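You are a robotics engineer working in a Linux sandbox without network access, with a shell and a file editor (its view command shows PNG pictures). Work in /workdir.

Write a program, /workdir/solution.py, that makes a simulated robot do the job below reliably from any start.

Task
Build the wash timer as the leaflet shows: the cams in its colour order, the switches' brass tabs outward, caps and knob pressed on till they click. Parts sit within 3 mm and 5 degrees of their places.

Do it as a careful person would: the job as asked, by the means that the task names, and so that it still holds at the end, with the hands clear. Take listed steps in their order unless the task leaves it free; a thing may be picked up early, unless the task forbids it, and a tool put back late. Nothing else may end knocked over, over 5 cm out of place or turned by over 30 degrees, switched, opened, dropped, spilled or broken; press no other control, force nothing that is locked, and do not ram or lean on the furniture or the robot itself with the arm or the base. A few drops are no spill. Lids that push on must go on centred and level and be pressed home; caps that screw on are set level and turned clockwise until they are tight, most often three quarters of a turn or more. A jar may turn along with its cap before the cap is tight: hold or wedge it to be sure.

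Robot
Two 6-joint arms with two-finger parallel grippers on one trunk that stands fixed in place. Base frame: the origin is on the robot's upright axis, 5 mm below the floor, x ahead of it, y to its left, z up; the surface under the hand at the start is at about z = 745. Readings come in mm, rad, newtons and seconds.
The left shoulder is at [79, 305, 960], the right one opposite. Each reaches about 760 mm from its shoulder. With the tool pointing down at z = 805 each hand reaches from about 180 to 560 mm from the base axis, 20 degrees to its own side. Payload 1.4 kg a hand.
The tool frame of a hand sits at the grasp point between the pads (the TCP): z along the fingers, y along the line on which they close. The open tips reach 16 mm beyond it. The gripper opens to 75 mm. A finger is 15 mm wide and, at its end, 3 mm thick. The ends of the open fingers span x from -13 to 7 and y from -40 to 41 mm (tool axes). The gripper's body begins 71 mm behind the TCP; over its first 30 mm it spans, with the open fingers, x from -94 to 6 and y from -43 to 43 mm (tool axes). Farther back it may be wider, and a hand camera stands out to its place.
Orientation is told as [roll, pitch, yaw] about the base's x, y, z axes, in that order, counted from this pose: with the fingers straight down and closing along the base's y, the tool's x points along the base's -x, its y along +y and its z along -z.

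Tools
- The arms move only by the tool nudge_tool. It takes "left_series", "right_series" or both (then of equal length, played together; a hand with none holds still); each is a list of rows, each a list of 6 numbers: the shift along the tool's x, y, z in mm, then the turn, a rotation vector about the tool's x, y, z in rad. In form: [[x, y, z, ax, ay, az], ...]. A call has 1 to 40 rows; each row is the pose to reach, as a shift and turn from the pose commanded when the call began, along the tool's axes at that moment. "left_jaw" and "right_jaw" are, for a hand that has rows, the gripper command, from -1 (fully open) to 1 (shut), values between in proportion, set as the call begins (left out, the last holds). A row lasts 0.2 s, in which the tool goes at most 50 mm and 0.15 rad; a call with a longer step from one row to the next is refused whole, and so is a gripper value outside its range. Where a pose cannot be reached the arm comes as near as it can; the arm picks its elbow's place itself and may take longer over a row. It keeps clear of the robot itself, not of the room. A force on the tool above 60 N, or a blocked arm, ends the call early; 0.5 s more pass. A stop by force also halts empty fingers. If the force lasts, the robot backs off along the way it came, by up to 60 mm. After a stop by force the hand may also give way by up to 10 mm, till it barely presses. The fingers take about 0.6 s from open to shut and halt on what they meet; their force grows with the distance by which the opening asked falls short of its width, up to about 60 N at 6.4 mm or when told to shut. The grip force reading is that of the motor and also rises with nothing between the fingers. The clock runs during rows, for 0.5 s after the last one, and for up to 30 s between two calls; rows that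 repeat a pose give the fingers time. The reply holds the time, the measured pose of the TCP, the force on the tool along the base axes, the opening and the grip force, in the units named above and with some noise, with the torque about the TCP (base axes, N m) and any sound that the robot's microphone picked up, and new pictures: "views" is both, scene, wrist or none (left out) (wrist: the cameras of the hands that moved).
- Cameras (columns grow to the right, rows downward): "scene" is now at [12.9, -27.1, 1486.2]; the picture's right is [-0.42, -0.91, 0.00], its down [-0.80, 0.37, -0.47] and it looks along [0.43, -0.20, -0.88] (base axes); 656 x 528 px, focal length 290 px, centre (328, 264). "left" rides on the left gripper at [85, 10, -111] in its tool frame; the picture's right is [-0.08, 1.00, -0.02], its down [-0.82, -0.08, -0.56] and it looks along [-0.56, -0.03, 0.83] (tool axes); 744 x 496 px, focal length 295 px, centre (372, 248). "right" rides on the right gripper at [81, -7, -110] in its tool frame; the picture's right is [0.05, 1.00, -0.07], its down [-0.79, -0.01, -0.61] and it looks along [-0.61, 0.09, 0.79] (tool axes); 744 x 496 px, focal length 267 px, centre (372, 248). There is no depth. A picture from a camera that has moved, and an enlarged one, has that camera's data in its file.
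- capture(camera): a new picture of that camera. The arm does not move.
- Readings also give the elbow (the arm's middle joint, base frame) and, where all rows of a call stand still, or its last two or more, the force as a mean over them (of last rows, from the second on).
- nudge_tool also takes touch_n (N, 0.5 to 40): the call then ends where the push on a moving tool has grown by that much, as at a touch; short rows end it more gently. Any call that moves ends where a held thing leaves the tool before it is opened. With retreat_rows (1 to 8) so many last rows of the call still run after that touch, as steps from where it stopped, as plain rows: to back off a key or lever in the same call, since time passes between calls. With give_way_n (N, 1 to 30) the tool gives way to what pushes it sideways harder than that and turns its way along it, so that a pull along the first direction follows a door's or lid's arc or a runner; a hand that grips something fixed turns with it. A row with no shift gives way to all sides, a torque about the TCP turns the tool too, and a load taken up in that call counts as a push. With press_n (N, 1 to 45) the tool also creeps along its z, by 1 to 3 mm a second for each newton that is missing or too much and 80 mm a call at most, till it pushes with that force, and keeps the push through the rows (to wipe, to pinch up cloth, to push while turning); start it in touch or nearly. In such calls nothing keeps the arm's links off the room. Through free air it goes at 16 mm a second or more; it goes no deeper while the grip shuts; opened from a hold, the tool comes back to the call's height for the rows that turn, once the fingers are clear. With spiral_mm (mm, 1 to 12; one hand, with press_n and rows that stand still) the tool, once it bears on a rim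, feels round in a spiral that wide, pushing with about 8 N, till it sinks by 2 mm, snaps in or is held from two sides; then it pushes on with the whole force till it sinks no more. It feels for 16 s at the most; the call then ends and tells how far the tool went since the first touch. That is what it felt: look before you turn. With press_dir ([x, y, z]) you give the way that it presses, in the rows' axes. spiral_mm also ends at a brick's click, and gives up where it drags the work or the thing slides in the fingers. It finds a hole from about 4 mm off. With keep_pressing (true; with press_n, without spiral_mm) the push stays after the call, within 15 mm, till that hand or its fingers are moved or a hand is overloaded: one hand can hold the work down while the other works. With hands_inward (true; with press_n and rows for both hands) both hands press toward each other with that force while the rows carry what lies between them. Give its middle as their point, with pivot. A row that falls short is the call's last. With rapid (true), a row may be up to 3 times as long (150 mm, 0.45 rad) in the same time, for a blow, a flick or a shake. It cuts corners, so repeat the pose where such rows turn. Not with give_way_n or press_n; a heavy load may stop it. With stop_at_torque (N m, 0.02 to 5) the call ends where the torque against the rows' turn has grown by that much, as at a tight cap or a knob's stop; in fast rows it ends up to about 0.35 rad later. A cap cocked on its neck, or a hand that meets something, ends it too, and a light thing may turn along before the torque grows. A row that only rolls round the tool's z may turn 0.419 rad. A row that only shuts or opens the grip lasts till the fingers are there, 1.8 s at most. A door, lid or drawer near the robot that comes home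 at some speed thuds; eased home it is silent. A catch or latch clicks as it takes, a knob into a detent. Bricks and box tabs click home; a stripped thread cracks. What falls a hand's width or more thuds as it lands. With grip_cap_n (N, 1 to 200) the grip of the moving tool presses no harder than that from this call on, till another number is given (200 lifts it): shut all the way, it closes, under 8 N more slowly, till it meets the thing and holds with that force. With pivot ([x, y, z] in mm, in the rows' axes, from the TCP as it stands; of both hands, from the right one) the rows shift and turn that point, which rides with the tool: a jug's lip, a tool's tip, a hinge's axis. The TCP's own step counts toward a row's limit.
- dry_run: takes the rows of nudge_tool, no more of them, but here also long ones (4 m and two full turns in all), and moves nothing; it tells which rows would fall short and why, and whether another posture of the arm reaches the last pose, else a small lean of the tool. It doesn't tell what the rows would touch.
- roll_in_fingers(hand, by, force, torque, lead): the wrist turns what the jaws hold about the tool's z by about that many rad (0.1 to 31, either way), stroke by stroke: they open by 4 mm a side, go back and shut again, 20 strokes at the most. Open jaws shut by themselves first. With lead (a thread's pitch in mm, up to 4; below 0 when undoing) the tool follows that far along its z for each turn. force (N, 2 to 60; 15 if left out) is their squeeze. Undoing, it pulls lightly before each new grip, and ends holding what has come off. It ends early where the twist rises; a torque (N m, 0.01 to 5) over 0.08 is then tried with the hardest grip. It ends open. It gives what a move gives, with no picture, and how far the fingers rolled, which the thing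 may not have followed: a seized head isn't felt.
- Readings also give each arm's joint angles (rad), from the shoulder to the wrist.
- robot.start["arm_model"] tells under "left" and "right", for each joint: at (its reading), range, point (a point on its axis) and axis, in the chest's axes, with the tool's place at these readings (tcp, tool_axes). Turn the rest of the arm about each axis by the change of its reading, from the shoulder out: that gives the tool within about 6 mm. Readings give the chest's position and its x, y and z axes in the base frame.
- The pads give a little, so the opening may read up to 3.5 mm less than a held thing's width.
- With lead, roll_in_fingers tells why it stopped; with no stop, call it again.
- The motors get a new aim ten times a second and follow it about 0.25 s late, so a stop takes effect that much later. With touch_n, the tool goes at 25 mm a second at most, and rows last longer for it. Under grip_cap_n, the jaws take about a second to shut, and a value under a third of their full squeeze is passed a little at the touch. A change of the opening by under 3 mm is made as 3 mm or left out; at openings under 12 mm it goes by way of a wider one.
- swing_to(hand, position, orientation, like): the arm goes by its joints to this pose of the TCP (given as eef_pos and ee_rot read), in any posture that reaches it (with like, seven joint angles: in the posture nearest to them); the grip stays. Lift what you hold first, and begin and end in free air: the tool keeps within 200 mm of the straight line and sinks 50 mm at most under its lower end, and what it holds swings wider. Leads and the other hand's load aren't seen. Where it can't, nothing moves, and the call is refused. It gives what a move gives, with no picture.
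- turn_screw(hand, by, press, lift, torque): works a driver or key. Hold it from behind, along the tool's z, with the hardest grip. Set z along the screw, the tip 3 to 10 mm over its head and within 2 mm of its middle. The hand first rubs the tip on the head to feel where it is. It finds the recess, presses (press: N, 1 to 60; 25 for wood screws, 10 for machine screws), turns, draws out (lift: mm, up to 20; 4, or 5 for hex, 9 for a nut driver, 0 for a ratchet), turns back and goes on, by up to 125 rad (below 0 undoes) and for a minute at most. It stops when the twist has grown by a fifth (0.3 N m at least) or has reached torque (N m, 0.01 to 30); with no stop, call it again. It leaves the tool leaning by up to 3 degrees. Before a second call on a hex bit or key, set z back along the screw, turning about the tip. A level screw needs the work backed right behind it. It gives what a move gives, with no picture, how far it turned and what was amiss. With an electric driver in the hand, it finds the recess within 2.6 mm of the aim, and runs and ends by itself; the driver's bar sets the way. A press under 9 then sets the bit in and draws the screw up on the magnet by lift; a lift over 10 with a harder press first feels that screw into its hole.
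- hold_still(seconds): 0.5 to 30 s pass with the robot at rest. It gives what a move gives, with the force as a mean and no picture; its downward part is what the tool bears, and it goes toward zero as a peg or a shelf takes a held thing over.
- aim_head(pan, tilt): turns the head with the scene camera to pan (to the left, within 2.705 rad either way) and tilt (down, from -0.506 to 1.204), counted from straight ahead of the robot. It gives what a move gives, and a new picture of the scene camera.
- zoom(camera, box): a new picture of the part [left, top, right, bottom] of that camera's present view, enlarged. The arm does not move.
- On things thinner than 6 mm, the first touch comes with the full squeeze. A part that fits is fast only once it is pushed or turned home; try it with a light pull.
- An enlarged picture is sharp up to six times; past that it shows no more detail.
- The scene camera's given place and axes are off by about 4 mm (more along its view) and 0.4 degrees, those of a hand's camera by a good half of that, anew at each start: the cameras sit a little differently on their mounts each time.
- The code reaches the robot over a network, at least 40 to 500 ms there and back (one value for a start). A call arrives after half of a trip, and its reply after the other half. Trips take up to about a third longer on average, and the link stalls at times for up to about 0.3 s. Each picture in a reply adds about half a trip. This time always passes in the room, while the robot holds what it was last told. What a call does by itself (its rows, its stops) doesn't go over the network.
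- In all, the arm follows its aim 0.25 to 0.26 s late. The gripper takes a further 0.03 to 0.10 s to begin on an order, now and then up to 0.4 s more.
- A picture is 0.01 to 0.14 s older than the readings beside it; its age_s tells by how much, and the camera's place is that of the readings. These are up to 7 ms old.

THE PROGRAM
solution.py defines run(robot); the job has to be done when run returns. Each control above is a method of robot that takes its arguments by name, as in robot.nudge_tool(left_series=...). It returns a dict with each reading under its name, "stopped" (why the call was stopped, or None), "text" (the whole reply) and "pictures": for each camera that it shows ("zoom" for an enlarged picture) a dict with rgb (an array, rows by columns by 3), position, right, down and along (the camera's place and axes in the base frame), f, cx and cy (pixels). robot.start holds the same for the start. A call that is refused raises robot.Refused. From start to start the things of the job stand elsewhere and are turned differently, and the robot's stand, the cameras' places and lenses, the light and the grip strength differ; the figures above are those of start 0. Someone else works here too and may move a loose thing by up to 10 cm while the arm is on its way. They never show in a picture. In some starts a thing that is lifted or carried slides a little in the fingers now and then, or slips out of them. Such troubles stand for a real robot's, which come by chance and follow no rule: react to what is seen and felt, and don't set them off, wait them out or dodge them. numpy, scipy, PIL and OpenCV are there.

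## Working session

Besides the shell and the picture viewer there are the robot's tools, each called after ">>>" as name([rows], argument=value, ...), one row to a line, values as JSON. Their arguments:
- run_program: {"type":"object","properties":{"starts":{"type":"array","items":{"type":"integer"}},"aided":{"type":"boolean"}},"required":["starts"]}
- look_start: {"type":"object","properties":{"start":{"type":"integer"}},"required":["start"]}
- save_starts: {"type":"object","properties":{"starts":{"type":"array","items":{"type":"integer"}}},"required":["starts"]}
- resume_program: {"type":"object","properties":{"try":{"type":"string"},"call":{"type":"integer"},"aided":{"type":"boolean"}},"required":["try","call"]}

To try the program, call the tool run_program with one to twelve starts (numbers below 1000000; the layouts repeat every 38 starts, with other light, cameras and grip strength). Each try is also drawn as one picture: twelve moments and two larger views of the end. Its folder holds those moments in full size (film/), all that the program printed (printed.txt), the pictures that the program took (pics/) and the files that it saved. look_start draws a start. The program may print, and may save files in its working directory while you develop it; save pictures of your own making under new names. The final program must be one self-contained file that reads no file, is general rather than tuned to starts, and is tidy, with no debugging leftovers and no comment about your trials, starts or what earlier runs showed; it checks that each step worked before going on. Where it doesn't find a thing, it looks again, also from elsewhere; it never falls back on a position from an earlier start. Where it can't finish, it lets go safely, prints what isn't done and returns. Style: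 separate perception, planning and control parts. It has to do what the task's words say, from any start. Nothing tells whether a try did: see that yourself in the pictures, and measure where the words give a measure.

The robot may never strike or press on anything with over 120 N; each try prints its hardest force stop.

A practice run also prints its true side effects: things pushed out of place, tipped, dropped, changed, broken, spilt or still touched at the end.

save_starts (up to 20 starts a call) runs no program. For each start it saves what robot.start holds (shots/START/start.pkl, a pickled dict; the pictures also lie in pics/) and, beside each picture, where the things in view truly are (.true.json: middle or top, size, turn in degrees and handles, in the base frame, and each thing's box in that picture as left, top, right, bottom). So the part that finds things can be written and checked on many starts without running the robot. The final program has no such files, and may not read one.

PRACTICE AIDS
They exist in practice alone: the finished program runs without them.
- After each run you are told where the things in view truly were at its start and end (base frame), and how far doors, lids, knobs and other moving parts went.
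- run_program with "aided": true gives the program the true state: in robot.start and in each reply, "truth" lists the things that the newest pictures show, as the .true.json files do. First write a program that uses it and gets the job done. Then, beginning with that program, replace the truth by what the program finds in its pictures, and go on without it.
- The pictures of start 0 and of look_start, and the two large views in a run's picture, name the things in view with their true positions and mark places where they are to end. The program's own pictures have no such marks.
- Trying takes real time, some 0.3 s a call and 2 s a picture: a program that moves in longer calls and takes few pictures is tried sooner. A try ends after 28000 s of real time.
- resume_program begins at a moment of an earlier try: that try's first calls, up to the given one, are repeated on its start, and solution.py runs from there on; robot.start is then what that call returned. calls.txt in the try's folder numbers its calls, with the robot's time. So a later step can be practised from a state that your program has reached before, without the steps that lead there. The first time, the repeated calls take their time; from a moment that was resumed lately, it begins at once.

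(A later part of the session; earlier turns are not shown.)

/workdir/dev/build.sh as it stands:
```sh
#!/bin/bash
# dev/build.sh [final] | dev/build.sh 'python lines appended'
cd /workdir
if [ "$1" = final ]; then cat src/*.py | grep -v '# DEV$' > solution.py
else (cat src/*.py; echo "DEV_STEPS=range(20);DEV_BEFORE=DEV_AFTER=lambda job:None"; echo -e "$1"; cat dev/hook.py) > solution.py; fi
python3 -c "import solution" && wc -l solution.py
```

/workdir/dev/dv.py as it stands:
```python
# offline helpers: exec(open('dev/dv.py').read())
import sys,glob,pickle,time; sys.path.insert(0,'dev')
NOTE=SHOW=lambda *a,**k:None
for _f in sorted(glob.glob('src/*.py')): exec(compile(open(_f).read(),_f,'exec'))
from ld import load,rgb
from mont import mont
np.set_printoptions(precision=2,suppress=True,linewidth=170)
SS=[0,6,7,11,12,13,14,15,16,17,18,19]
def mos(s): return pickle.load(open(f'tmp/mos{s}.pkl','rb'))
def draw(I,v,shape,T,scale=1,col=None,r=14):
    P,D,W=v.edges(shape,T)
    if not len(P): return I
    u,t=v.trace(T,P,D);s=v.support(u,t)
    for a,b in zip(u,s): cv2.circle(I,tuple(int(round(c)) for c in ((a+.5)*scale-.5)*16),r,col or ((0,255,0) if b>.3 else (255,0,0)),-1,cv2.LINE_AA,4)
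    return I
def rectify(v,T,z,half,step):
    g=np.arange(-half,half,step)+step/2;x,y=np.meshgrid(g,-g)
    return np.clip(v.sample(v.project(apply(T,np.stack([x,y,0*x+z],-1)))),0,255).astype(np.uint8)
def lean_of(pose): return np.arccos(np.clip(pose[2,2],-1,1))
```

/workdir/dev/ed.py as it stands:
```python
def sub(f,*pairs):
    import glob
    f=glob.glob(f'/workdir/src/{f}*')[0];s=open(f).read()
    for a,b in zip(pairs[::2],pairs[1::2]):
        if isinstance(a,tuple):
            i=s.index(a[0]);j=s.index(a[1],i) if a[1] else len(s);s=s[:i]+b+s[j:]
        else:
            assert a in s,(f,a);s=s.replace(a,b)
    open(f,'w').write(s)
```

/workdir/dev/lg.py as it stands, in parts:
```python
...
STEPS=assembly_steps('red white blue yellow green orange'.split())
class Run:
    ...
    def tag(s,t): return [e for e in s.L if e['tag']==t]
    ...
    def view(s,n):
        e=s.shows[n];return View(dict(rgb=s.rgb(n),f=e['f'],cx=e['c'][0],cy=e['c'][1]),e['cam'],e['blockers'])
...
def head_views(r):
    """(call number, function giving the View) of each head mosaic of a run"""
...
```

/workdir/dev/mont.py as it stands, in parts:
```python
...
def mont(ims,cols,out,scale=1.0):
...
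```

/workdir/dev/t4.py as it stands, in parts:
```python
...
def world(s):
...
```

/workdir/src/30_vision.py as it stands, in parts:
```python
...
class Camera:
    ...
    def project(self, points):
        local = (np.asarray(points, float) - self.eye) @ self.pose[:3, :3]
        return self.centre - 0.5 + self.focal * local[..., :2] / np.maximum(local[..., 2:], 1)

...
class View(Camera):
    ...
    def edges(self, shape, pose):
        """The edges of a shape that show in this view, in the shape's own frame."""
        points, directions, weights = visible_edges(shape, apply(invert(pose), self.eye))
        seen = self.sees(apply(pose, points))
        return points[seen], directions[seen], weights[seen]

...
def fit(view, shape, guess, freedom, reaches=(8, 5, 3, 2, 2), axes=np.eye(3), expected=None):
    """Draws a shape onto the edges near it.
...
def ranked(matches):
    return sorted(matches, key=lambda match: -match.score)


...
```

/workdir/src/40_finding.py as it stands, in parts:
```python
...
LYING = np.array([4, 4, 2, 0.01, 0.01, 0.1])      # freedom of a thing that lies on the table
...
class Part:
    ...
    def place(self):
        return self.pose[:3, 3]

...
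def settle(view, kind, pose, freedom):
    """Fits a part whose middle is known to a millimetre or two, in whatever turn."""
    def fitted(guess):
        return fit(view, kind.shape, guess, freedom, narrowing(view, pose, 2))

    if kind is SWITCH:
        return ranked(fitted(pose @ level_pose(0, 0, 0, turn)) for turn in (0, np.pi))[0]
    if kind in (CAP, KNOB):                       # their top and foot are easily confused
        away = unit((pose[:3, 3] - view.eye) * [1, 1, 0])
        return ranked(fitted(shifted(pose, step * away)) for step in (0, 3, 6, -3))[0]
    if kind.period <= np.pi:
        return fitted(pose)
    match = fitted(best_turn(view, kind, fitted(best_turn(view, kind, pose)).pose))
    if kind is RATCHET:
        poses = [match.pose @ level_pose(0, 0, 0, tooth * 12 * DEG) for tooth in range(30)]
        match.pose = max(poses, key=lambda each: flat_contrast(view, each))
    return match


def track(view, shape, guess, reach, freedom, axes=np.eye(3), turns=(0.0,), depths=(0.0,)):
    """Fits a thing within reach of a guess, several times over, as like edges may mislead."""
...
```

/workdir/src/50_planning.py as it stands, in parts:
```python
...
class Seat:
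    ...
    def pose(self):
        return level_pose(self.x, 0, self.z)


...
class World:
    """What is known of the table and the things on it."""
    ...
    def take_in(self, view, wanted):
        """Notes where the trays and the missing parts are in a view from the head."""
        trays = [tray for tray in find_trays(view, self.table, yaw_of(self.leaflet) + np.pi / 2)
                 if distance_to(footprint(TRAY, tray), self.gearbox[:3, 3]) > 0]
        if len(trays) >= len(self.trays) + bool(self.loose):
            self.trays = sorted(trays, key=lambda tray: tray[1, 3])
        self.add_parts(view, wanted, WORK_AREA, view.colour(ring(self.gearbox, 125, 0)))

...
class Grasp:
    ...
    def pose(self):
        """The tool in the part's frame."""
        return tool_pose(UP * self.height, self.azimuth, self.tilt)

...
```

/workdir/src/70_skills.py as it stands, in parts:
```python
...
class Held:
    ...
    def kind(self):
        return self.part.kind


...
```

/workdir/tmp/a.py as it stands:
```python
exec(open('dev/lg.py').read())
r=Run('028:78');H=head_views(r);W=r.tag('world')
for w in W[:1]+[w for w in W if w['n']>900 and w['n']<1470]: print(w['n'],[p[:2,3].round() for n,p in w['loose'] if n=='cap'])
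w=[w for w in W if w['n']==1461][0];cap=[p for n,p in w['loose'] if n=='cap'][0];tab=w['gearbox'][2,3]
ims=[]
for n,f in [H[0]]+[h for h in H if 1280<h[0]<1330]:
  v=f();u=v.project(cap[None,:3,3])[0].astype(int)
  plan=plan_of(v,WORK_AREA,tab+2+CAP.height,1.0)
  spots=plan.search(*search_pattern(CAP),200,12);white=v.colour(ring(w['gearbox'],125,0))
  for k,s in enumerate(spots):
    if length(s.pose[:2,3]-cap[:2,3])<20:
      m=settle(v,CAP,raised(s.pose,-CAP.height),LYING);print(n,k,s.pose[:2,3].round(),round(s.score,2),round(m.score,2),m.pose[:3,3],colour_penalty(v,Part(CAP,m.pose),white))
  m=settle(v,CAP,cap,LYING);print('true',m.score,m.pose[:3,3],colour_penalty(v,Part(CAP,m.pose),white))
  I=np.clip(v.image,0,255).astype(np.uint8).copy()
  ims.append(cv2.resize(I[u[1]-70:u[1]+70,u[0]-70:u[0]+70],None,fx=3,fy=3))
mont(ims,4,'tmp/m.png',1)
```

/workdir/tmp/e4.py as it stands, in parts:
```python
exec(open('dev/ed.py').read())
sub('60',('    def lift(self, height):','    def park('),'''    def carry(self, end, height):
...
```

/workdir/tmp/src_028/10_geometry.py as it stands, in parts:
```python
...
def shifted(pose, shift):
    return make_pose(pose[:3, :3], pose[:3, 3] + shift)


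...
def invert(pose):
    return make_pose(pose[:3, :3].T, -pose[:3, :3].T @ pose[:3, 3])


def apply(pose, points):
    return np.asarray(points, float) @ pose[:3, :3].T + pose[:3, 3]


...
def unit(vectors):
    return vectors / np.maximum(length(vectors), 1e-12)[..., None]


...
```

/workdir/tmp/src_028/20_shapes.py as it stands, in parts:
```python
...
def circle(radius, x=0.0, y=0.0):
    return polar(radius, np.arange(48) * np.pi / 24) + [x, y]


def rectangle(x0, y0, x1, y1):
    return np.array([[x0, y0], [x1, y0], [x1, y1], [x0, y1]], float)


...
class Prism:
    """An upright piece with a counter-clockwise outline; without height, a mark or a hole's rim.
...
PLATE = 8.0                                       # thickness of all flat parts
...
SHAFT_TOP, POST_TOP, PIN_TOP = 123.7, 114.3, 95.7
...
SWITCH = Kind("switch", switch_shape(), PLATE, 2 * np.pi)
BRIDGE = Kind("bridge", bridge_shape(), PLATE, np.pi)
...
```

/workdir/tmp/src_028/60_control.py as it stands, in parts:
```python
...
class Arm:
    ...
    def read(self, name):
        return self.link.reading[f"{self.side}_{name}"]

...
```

```bash
cd /workdir && cat > tmp/e.py <<'EOF'
exec(open('dev/ed.py').read())
sub('40',
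'''        away = unit((pose[:3, 3] - view.eye) * [1, 1, 0])
        return ranked(fitted(shifted(pose, step * away)) for step in (0, 3, 6, -3))[0]
''','''        sight = pose[:3, 3] - view.eye
        away = kind.height * sight * [1, 1, 0] / -sight[2]
        return ranked(fitted(shifted(pose, share * away)) for share in (0, 0.3, 0.6, 0.9))[0]
''')
EOF
python3 tmp/e.py; python3 tmp/a.py | tail -10; cat > tmp/b.py <<'EOF'
exec(open('dev/lg.py').read())
def shape(hw,hl=102): return [Prism(rectangle(-hl, -hw, hl, hw), 0, PLATE, 3, 1, 0.3)]+BRIDGE.shape[1:]
R=[]
for d in sorted(glob.glob('runs/02[78]_*/log.pkl')):
    r=Run(d[5:-8].replace('_start',':'));g=None;S=[e for e in r.L if e['tag'] in('show','tapped')]
    for i,e in enumerate(S):
        if e['tag']=='show' and e['what']=='seated' and e['kind']=='bridge':
            g=S[i-1]['pose'];v=r.view(e['pic']);out=[]
            for hw in (17,16.8):
                m=fit(v,shape(hw),e['pose'],[3,3,5,.02,.02,.1],(4,3,2,2));out+=[*((invert(g)@m.pose)[:3,3]-STEPS[15].pose[:3,3])[[0,2]],m.score]
            if abs(out[1])<8: R.append(out)
        if e['tag']=='tapped' and e['kind']=='bridge':
            g=S[i-1]['pose'];h=S[i-2];v=r.view(h['pic']);out=[]
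            for hw in (17,16.8):
                m=fit(v,shape(hw),h['pose'],[3,2,3,.02,.1,.06],(4,3,2,2),h['tool'][:3,:3]);p=(invert(g)@m.pose)[:3,3];out+=[p[0]*np.sign(e['az'][0]),p[1],p[2]-SHAFT_TOP,m.score]
            print(d[5:16],np.array(out))
R=np.array(R);print(R.mean(0),R.std(0))
EOF
python3 tmp/b.py
```

```text
true 0.28125 [ 323.69 -466.6   742.03] 0.3705830305814743
1289 11 [ 323. -466.] 0.58 0.82 [ 328.23 -474.06  739.93] 0.0
1289 156 [ 313. -473.] 0.29 0.41 [ 312.79 -472.6   740.  ] 0.06434561312198639
true 0.8333333333333334 [ 327.35 -472.79  742.02] 0.0
1302 11 [ 323. -466.] 0.58 0.8 [ 328.21 -474.05  739.95] 0.0
1302 151 [ 313. -473.] 0.3 0.41 [ 312.82 -472.88  740.  ] 0.0735979825258255
true 0.8333333333333334 [ 327.34 -472.78  742.03] 0.0
1320 9 [ 322. -462.] 0.6 0.79 [ 326.65 -469.98  740.42] 0.0
1320 174 [ 312. -469.] 0.27 0.44 [ 315.36 -473.7   740.01] 0.09614376723766327
true 0.8020833333333334 [ 325.8  -468.85  742.4 ] 0.0
027_start76 [ 0.6   0.27 -7.    0.92  0.75  0.36 -6.43  0.93]
027_start78 [ 0.08  0.13 -2.6   0.84  1.24  0.05 -1.56  0.87]
027_start81 [ 0.25 -1.6  -6.16  0.9   0.44 -1.67 -5.8   0.93]
027_start84 [-0.95 -1.01 -8.51  0.94  0.1  -0.92 -7.81  0.92]
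027_start88 [  0.12  -0.27 -10.56   0.78   0.3   -0.25 -10.03   0.88]
027_start91 [-0.1  -0.73 -8.41  0.89  0.47 -0.79 -7.88  0.96]
027_start93 [ 0.55 -0.21 -8.12  0.95  0.63 -0.13 -8.19  0.93]
027_start94 [ 0.8  -1.59 -8.74  0.89  0.59 -1.53 -8.98  0.88]
027_start95 [-0.03 -0.02 -8.7   0.92  0.92 -0.05 -7.66  0.91]
028_start39 [ 0.86 -0.74 -6.91  0.79  1.11 -0.92 -6.38  0.87]
028_start77 [-0.96 -0.92 -9.6   0.85  0.06 -0.9  -8.72  0.9 ]
028_start78 [ 0.29  0.14 -2.51  0.85  1.51  0.06 -1.38  0.84]
028_start78 [ 0.44 -0.04 -2.54  0.84  1.63 -0.1  -1.43  0.85]
028_start78 [-0.21 -0.37 -2.5   0.82  0.96 -0.42 -1.41  0.85]
028_start78 [-2.29  1.04 -8.28  0.86 -0.9   0.99 -7.12  0.85]
028_start79 [-0.07  2.34 -7.21  0.9   1.08  2.22 -6.06  0.93]
028_start80 [ 1.73 -0.81 -9.21  0.9   2.85 -0.69 -8.24  0.89]
028_start83 [ 1.32 -0.86 -8.11  0.9   1.57 -0.86 -7.5   0.97]
028_start85 [ 0.77  0.02 -2.75  0.81  1.93  0.03 -1.72  0.87]
028_start85 [ 0.57  0.09 -2.69  0.81  1.71  0.1  -1.67  0.85]
028_start85 [ 0.43  0.02 -2.67  0.81  1.54  0.03 -1.67  0.87]
028_start85 [ 0.27  1.18 -2.72  0.81  1.34  1.19 -1.73  0.84]
028_start85 [ -1.68   0.89 -10.45   0.81  -0.65   0.9   -9.47   0.82]
028_start86 [  0.78  -0.12 -11.7    0.84   1.03  -0.3  -10.93   0.87]
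028_start87 [-0.05  0.74 -7.36  0.8   0.99  0.63 -6.35  0.84]
028_start89 [-0.69  0.37 -9.28  0.8   0.16  0.43 -8.45  0.84]
028_start97 [-1.26 -0.47 -8.77  0.83 -0.05 -0.59 -7.31  0.88]
[ 0.09 -2.45  0.91 -0.03 -1.19  0.95] [1.38 0.94 0.05 0.63 0.88 0.03]
```

```bash
cd /workdir && sed -i 's/(17,16.8)/(16.7,16.6)/' tmp/b.py && python3 tmp/b.py | grep -v "start\(7[679]\|8[^5]\|9\|3\)"
```

```text
027_start78 [ 1.85  0.02 -1.01  0.87  2.53 -0.01 -0.41  0.88]
028_start78 [ 2.12  0.03 -0.82  0.86  2.78 -0.   -0.25  0.88]
028_start78 [ 2.24 -0.13 -0.87  0.87  2.87 -0.16 -0.32  0.88]
028_start78 [ 1.55 -0.43 -0.88  0.86  2.28 -0.47 -0.27  0.91]
028_start78 [-0.24  0.97 -6.55  0.87  0.4   0.93 -6.    0.87]
028_start85 [ 2.57  0.04 -1.15  0.88  3.22  0.05 -0.57  0.9 ]
028_start85 [ 2.39  0.11 -1.11  0.88  3.03  0.11 -0.53  0.91]
028_start85 [ 2.2   0.03 -1.11  0.89  2.88  0.03 -0.52  0.9 ]
028_start85 [ 1.98  1.19 -1.17  0.88  2.72  1.18 -0.58  0.92]
028_start85 [-0.04  0.9  -8.9   0.84  0.57  0.89 -8.34  0.89]
[-0.12 -0.64  0.95 -0.12 -0.05  0.95] [0.5  0.78 0.03 0.69 0.8  0.04]
```

View /workdir/tmp/m.png

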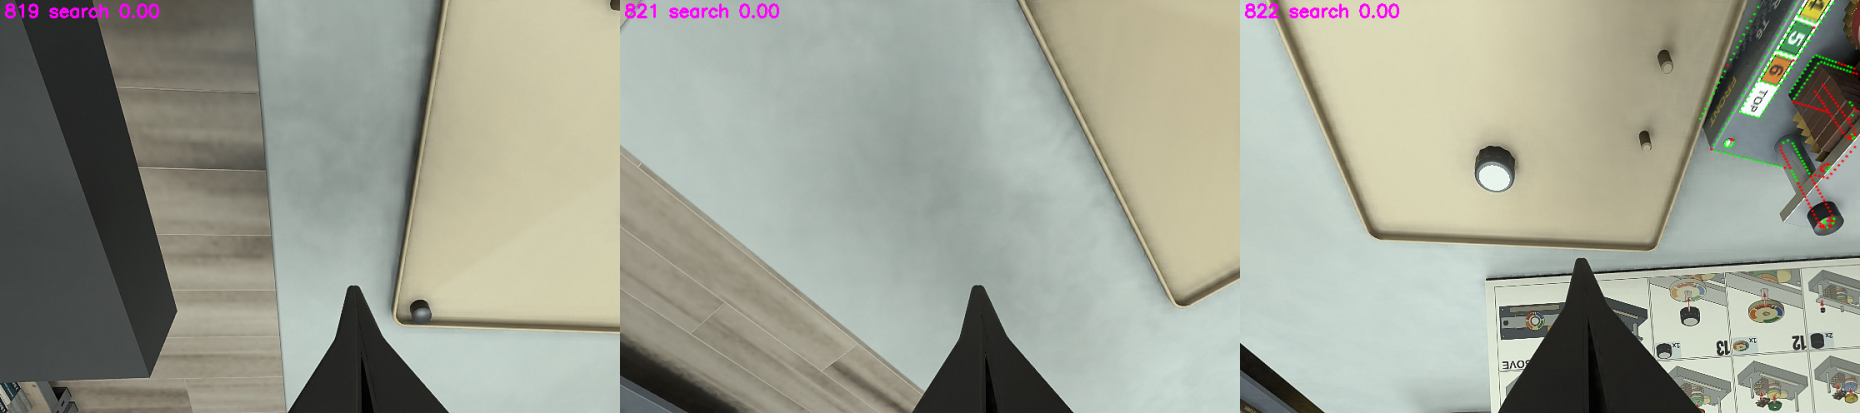

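```bash
cd /workdir && cat > tmp/b.py <<'EOF'
exec(open('dev/lg.py').read())
ims=[]
for name in ('028:86','028:79','028:83','028:89'):
  r=Run(name);w=r.tag('world')[0]
  v=head_views(r)[0][1]();world=World(w['gearbox'],w['leaflet']);world.take_in(v,Counter({SWITCH:6}))
  print([round(float(p.score),2) for p in world.loose])
  p=world.loose[-1]
  m=settle(v,SWITCH,p.pose,LYING);m2=track(v,SWITCH.shape,p.pose,5,LYING);print(p.place,p.score,m.score,m.pose[:3,3],m2.score,m2.pose[:3,3])
  u=v.project(p.place[None])[0].astype(int);I=np.clip(v.image,0,255).astype(np.uint8).copy()
  I=cv2.resize(I[u[1]-50:u[1]+50,u[0]-50:u[0]+50],None,fx=4,fy=4)
  for q,c in((p.pose,(255,0,0)),(m2.pose,(0,255,0))):
    for a in v.project(apply(q,v.edges(SWITCH.shape,q)[0])): cv2.circle(I,tuple(np.int32((a-u+50.5)*4)),1,c,-1)
  ims.append(I)
mont(ims,4,'tmp/m.png',1)
EOF
python3 tmp/b.py; grep -h survey runs/028*/notes.txt | grep -o "low=.*" | sort | uniq -c | awk '{print $2,$3,$4,$1}' | head -30 | tr '\n' ';'
```

```text
[0.94, 0.93, 0.93, 0.93, 0.89, 0.74]
[ 598.83 -294.86  740.7 ] 0.7381723914452364 0.7362281270252753 [ 597.64 -294.21  740.5 ] 0.7362281270252753 [ 597.65 -294.21  740.5 ]
[0.95, 0.95, 0.92, 0.89, 0.89, 0.78]
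[ 376.27 -540.49  737.12] 0.7795115332428764 0.7835820895522386 [ 377.05 -541.69  737.49] 0.7835820895522386 [ 377.05 -541.7   737.48]
[0.97, 0.95, 0.95, 0.93, 0.93, 0.92]
[ 541.94 -397.1   752.32] 0.9231262011531074 0.9231262011531074 [ 540.82 -396.25  752.39] 0.9231262011531074 [ 540.82 -396.25  752.39]
[0.97, 0.96, 0.96, 0.96, 0.94, 0.92]
[ 506.62 -540.76  741.33] 0.921204356181935 0.921204356181935 [ 505.57 -539.61  741.17] 0.921204356181935 [ 505.57 -539.61  741.17]
low=[(0.55, 'switch')]  1;low=[(0.56, 'cap')]  3;low=[(0.56, 'switch')]  5;low=[(0.57, 'bridge')]  1;low=[(0.57, 'switch')]  11;low=[(0.58, 'switch')]  7;low=[(0.64, 'ratchet wheel')] 3;low=[(0.65, 'bridge')]  1;low=[(0.69, 'ratchet wheel')] 6;low=[(0.7, 'ratchet wheel')] 4;low=[(0.71, 'ratchet wheel')] 2;low=[(0.71, 'switch')]  2;low=[(0.72, 'ratchet wheel')] 1;low=[(0.72, 'switch')]  5;low=[(0.73, 'ratchet wheel')] 1;low=[(0.73, 'switch')]  3;low=[(0.74, 'ratchet wheel')] 1;low=[(0.77, 'ratchet wheel')] 3;low=[(0.78, 'ratchet wheel')] 2;low=[(0.78, 'switch')]  1;low=[(0.79, 'ratchet wheel')] 2;low=[(0.8, 'ratchet wheel')] 1;low=[(0.81, 'ratchet wheel')] 1;low=[(0.81, 'switch')]  2;low=[(0.82, 'cap')]  1;low=[(0.82, 'ratchet wheel')] 3;low=[(0.82, 'switch')]  4;low=[(0.83, 'ratchet wheel')] 1;low=[(0.83, 'switch')]  13;low=[(0.84, 'pillar')]  6;
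```

View /workdir/tmp/m.png

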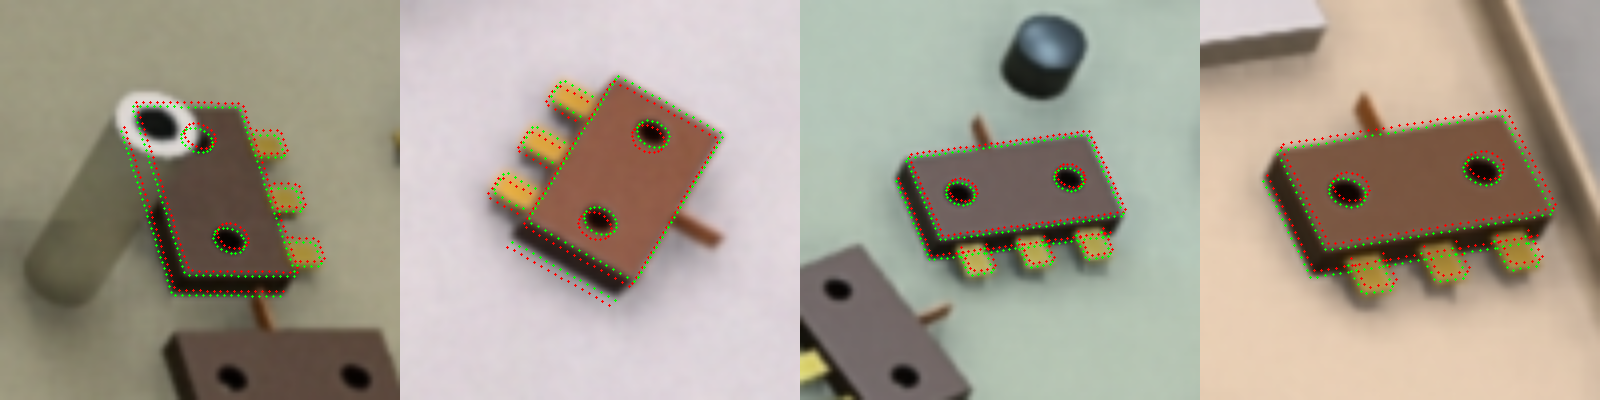

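```bash
cd /workdir && dev/build.sh final && awk 'length>100' solution.py; dev/build.sh && python3 dev/lint.py | grep "UNDEF" | tr '\n' ' '; rm -rf tmp/src_029 && cp -r src tmp/src_029; rm -rf runs/01[0-9]_*/pics runs/02[0-3]_*/pics; df -h /workdir | tail -1
```

```text
2621 solution.py
2700 solution.py
UNDEFINED top k UNDEFINED top step UNDEFINED top x UNDEFINED top colour UNDEFINED top notches /dev/vda        252G   17G   65G  20% /
```

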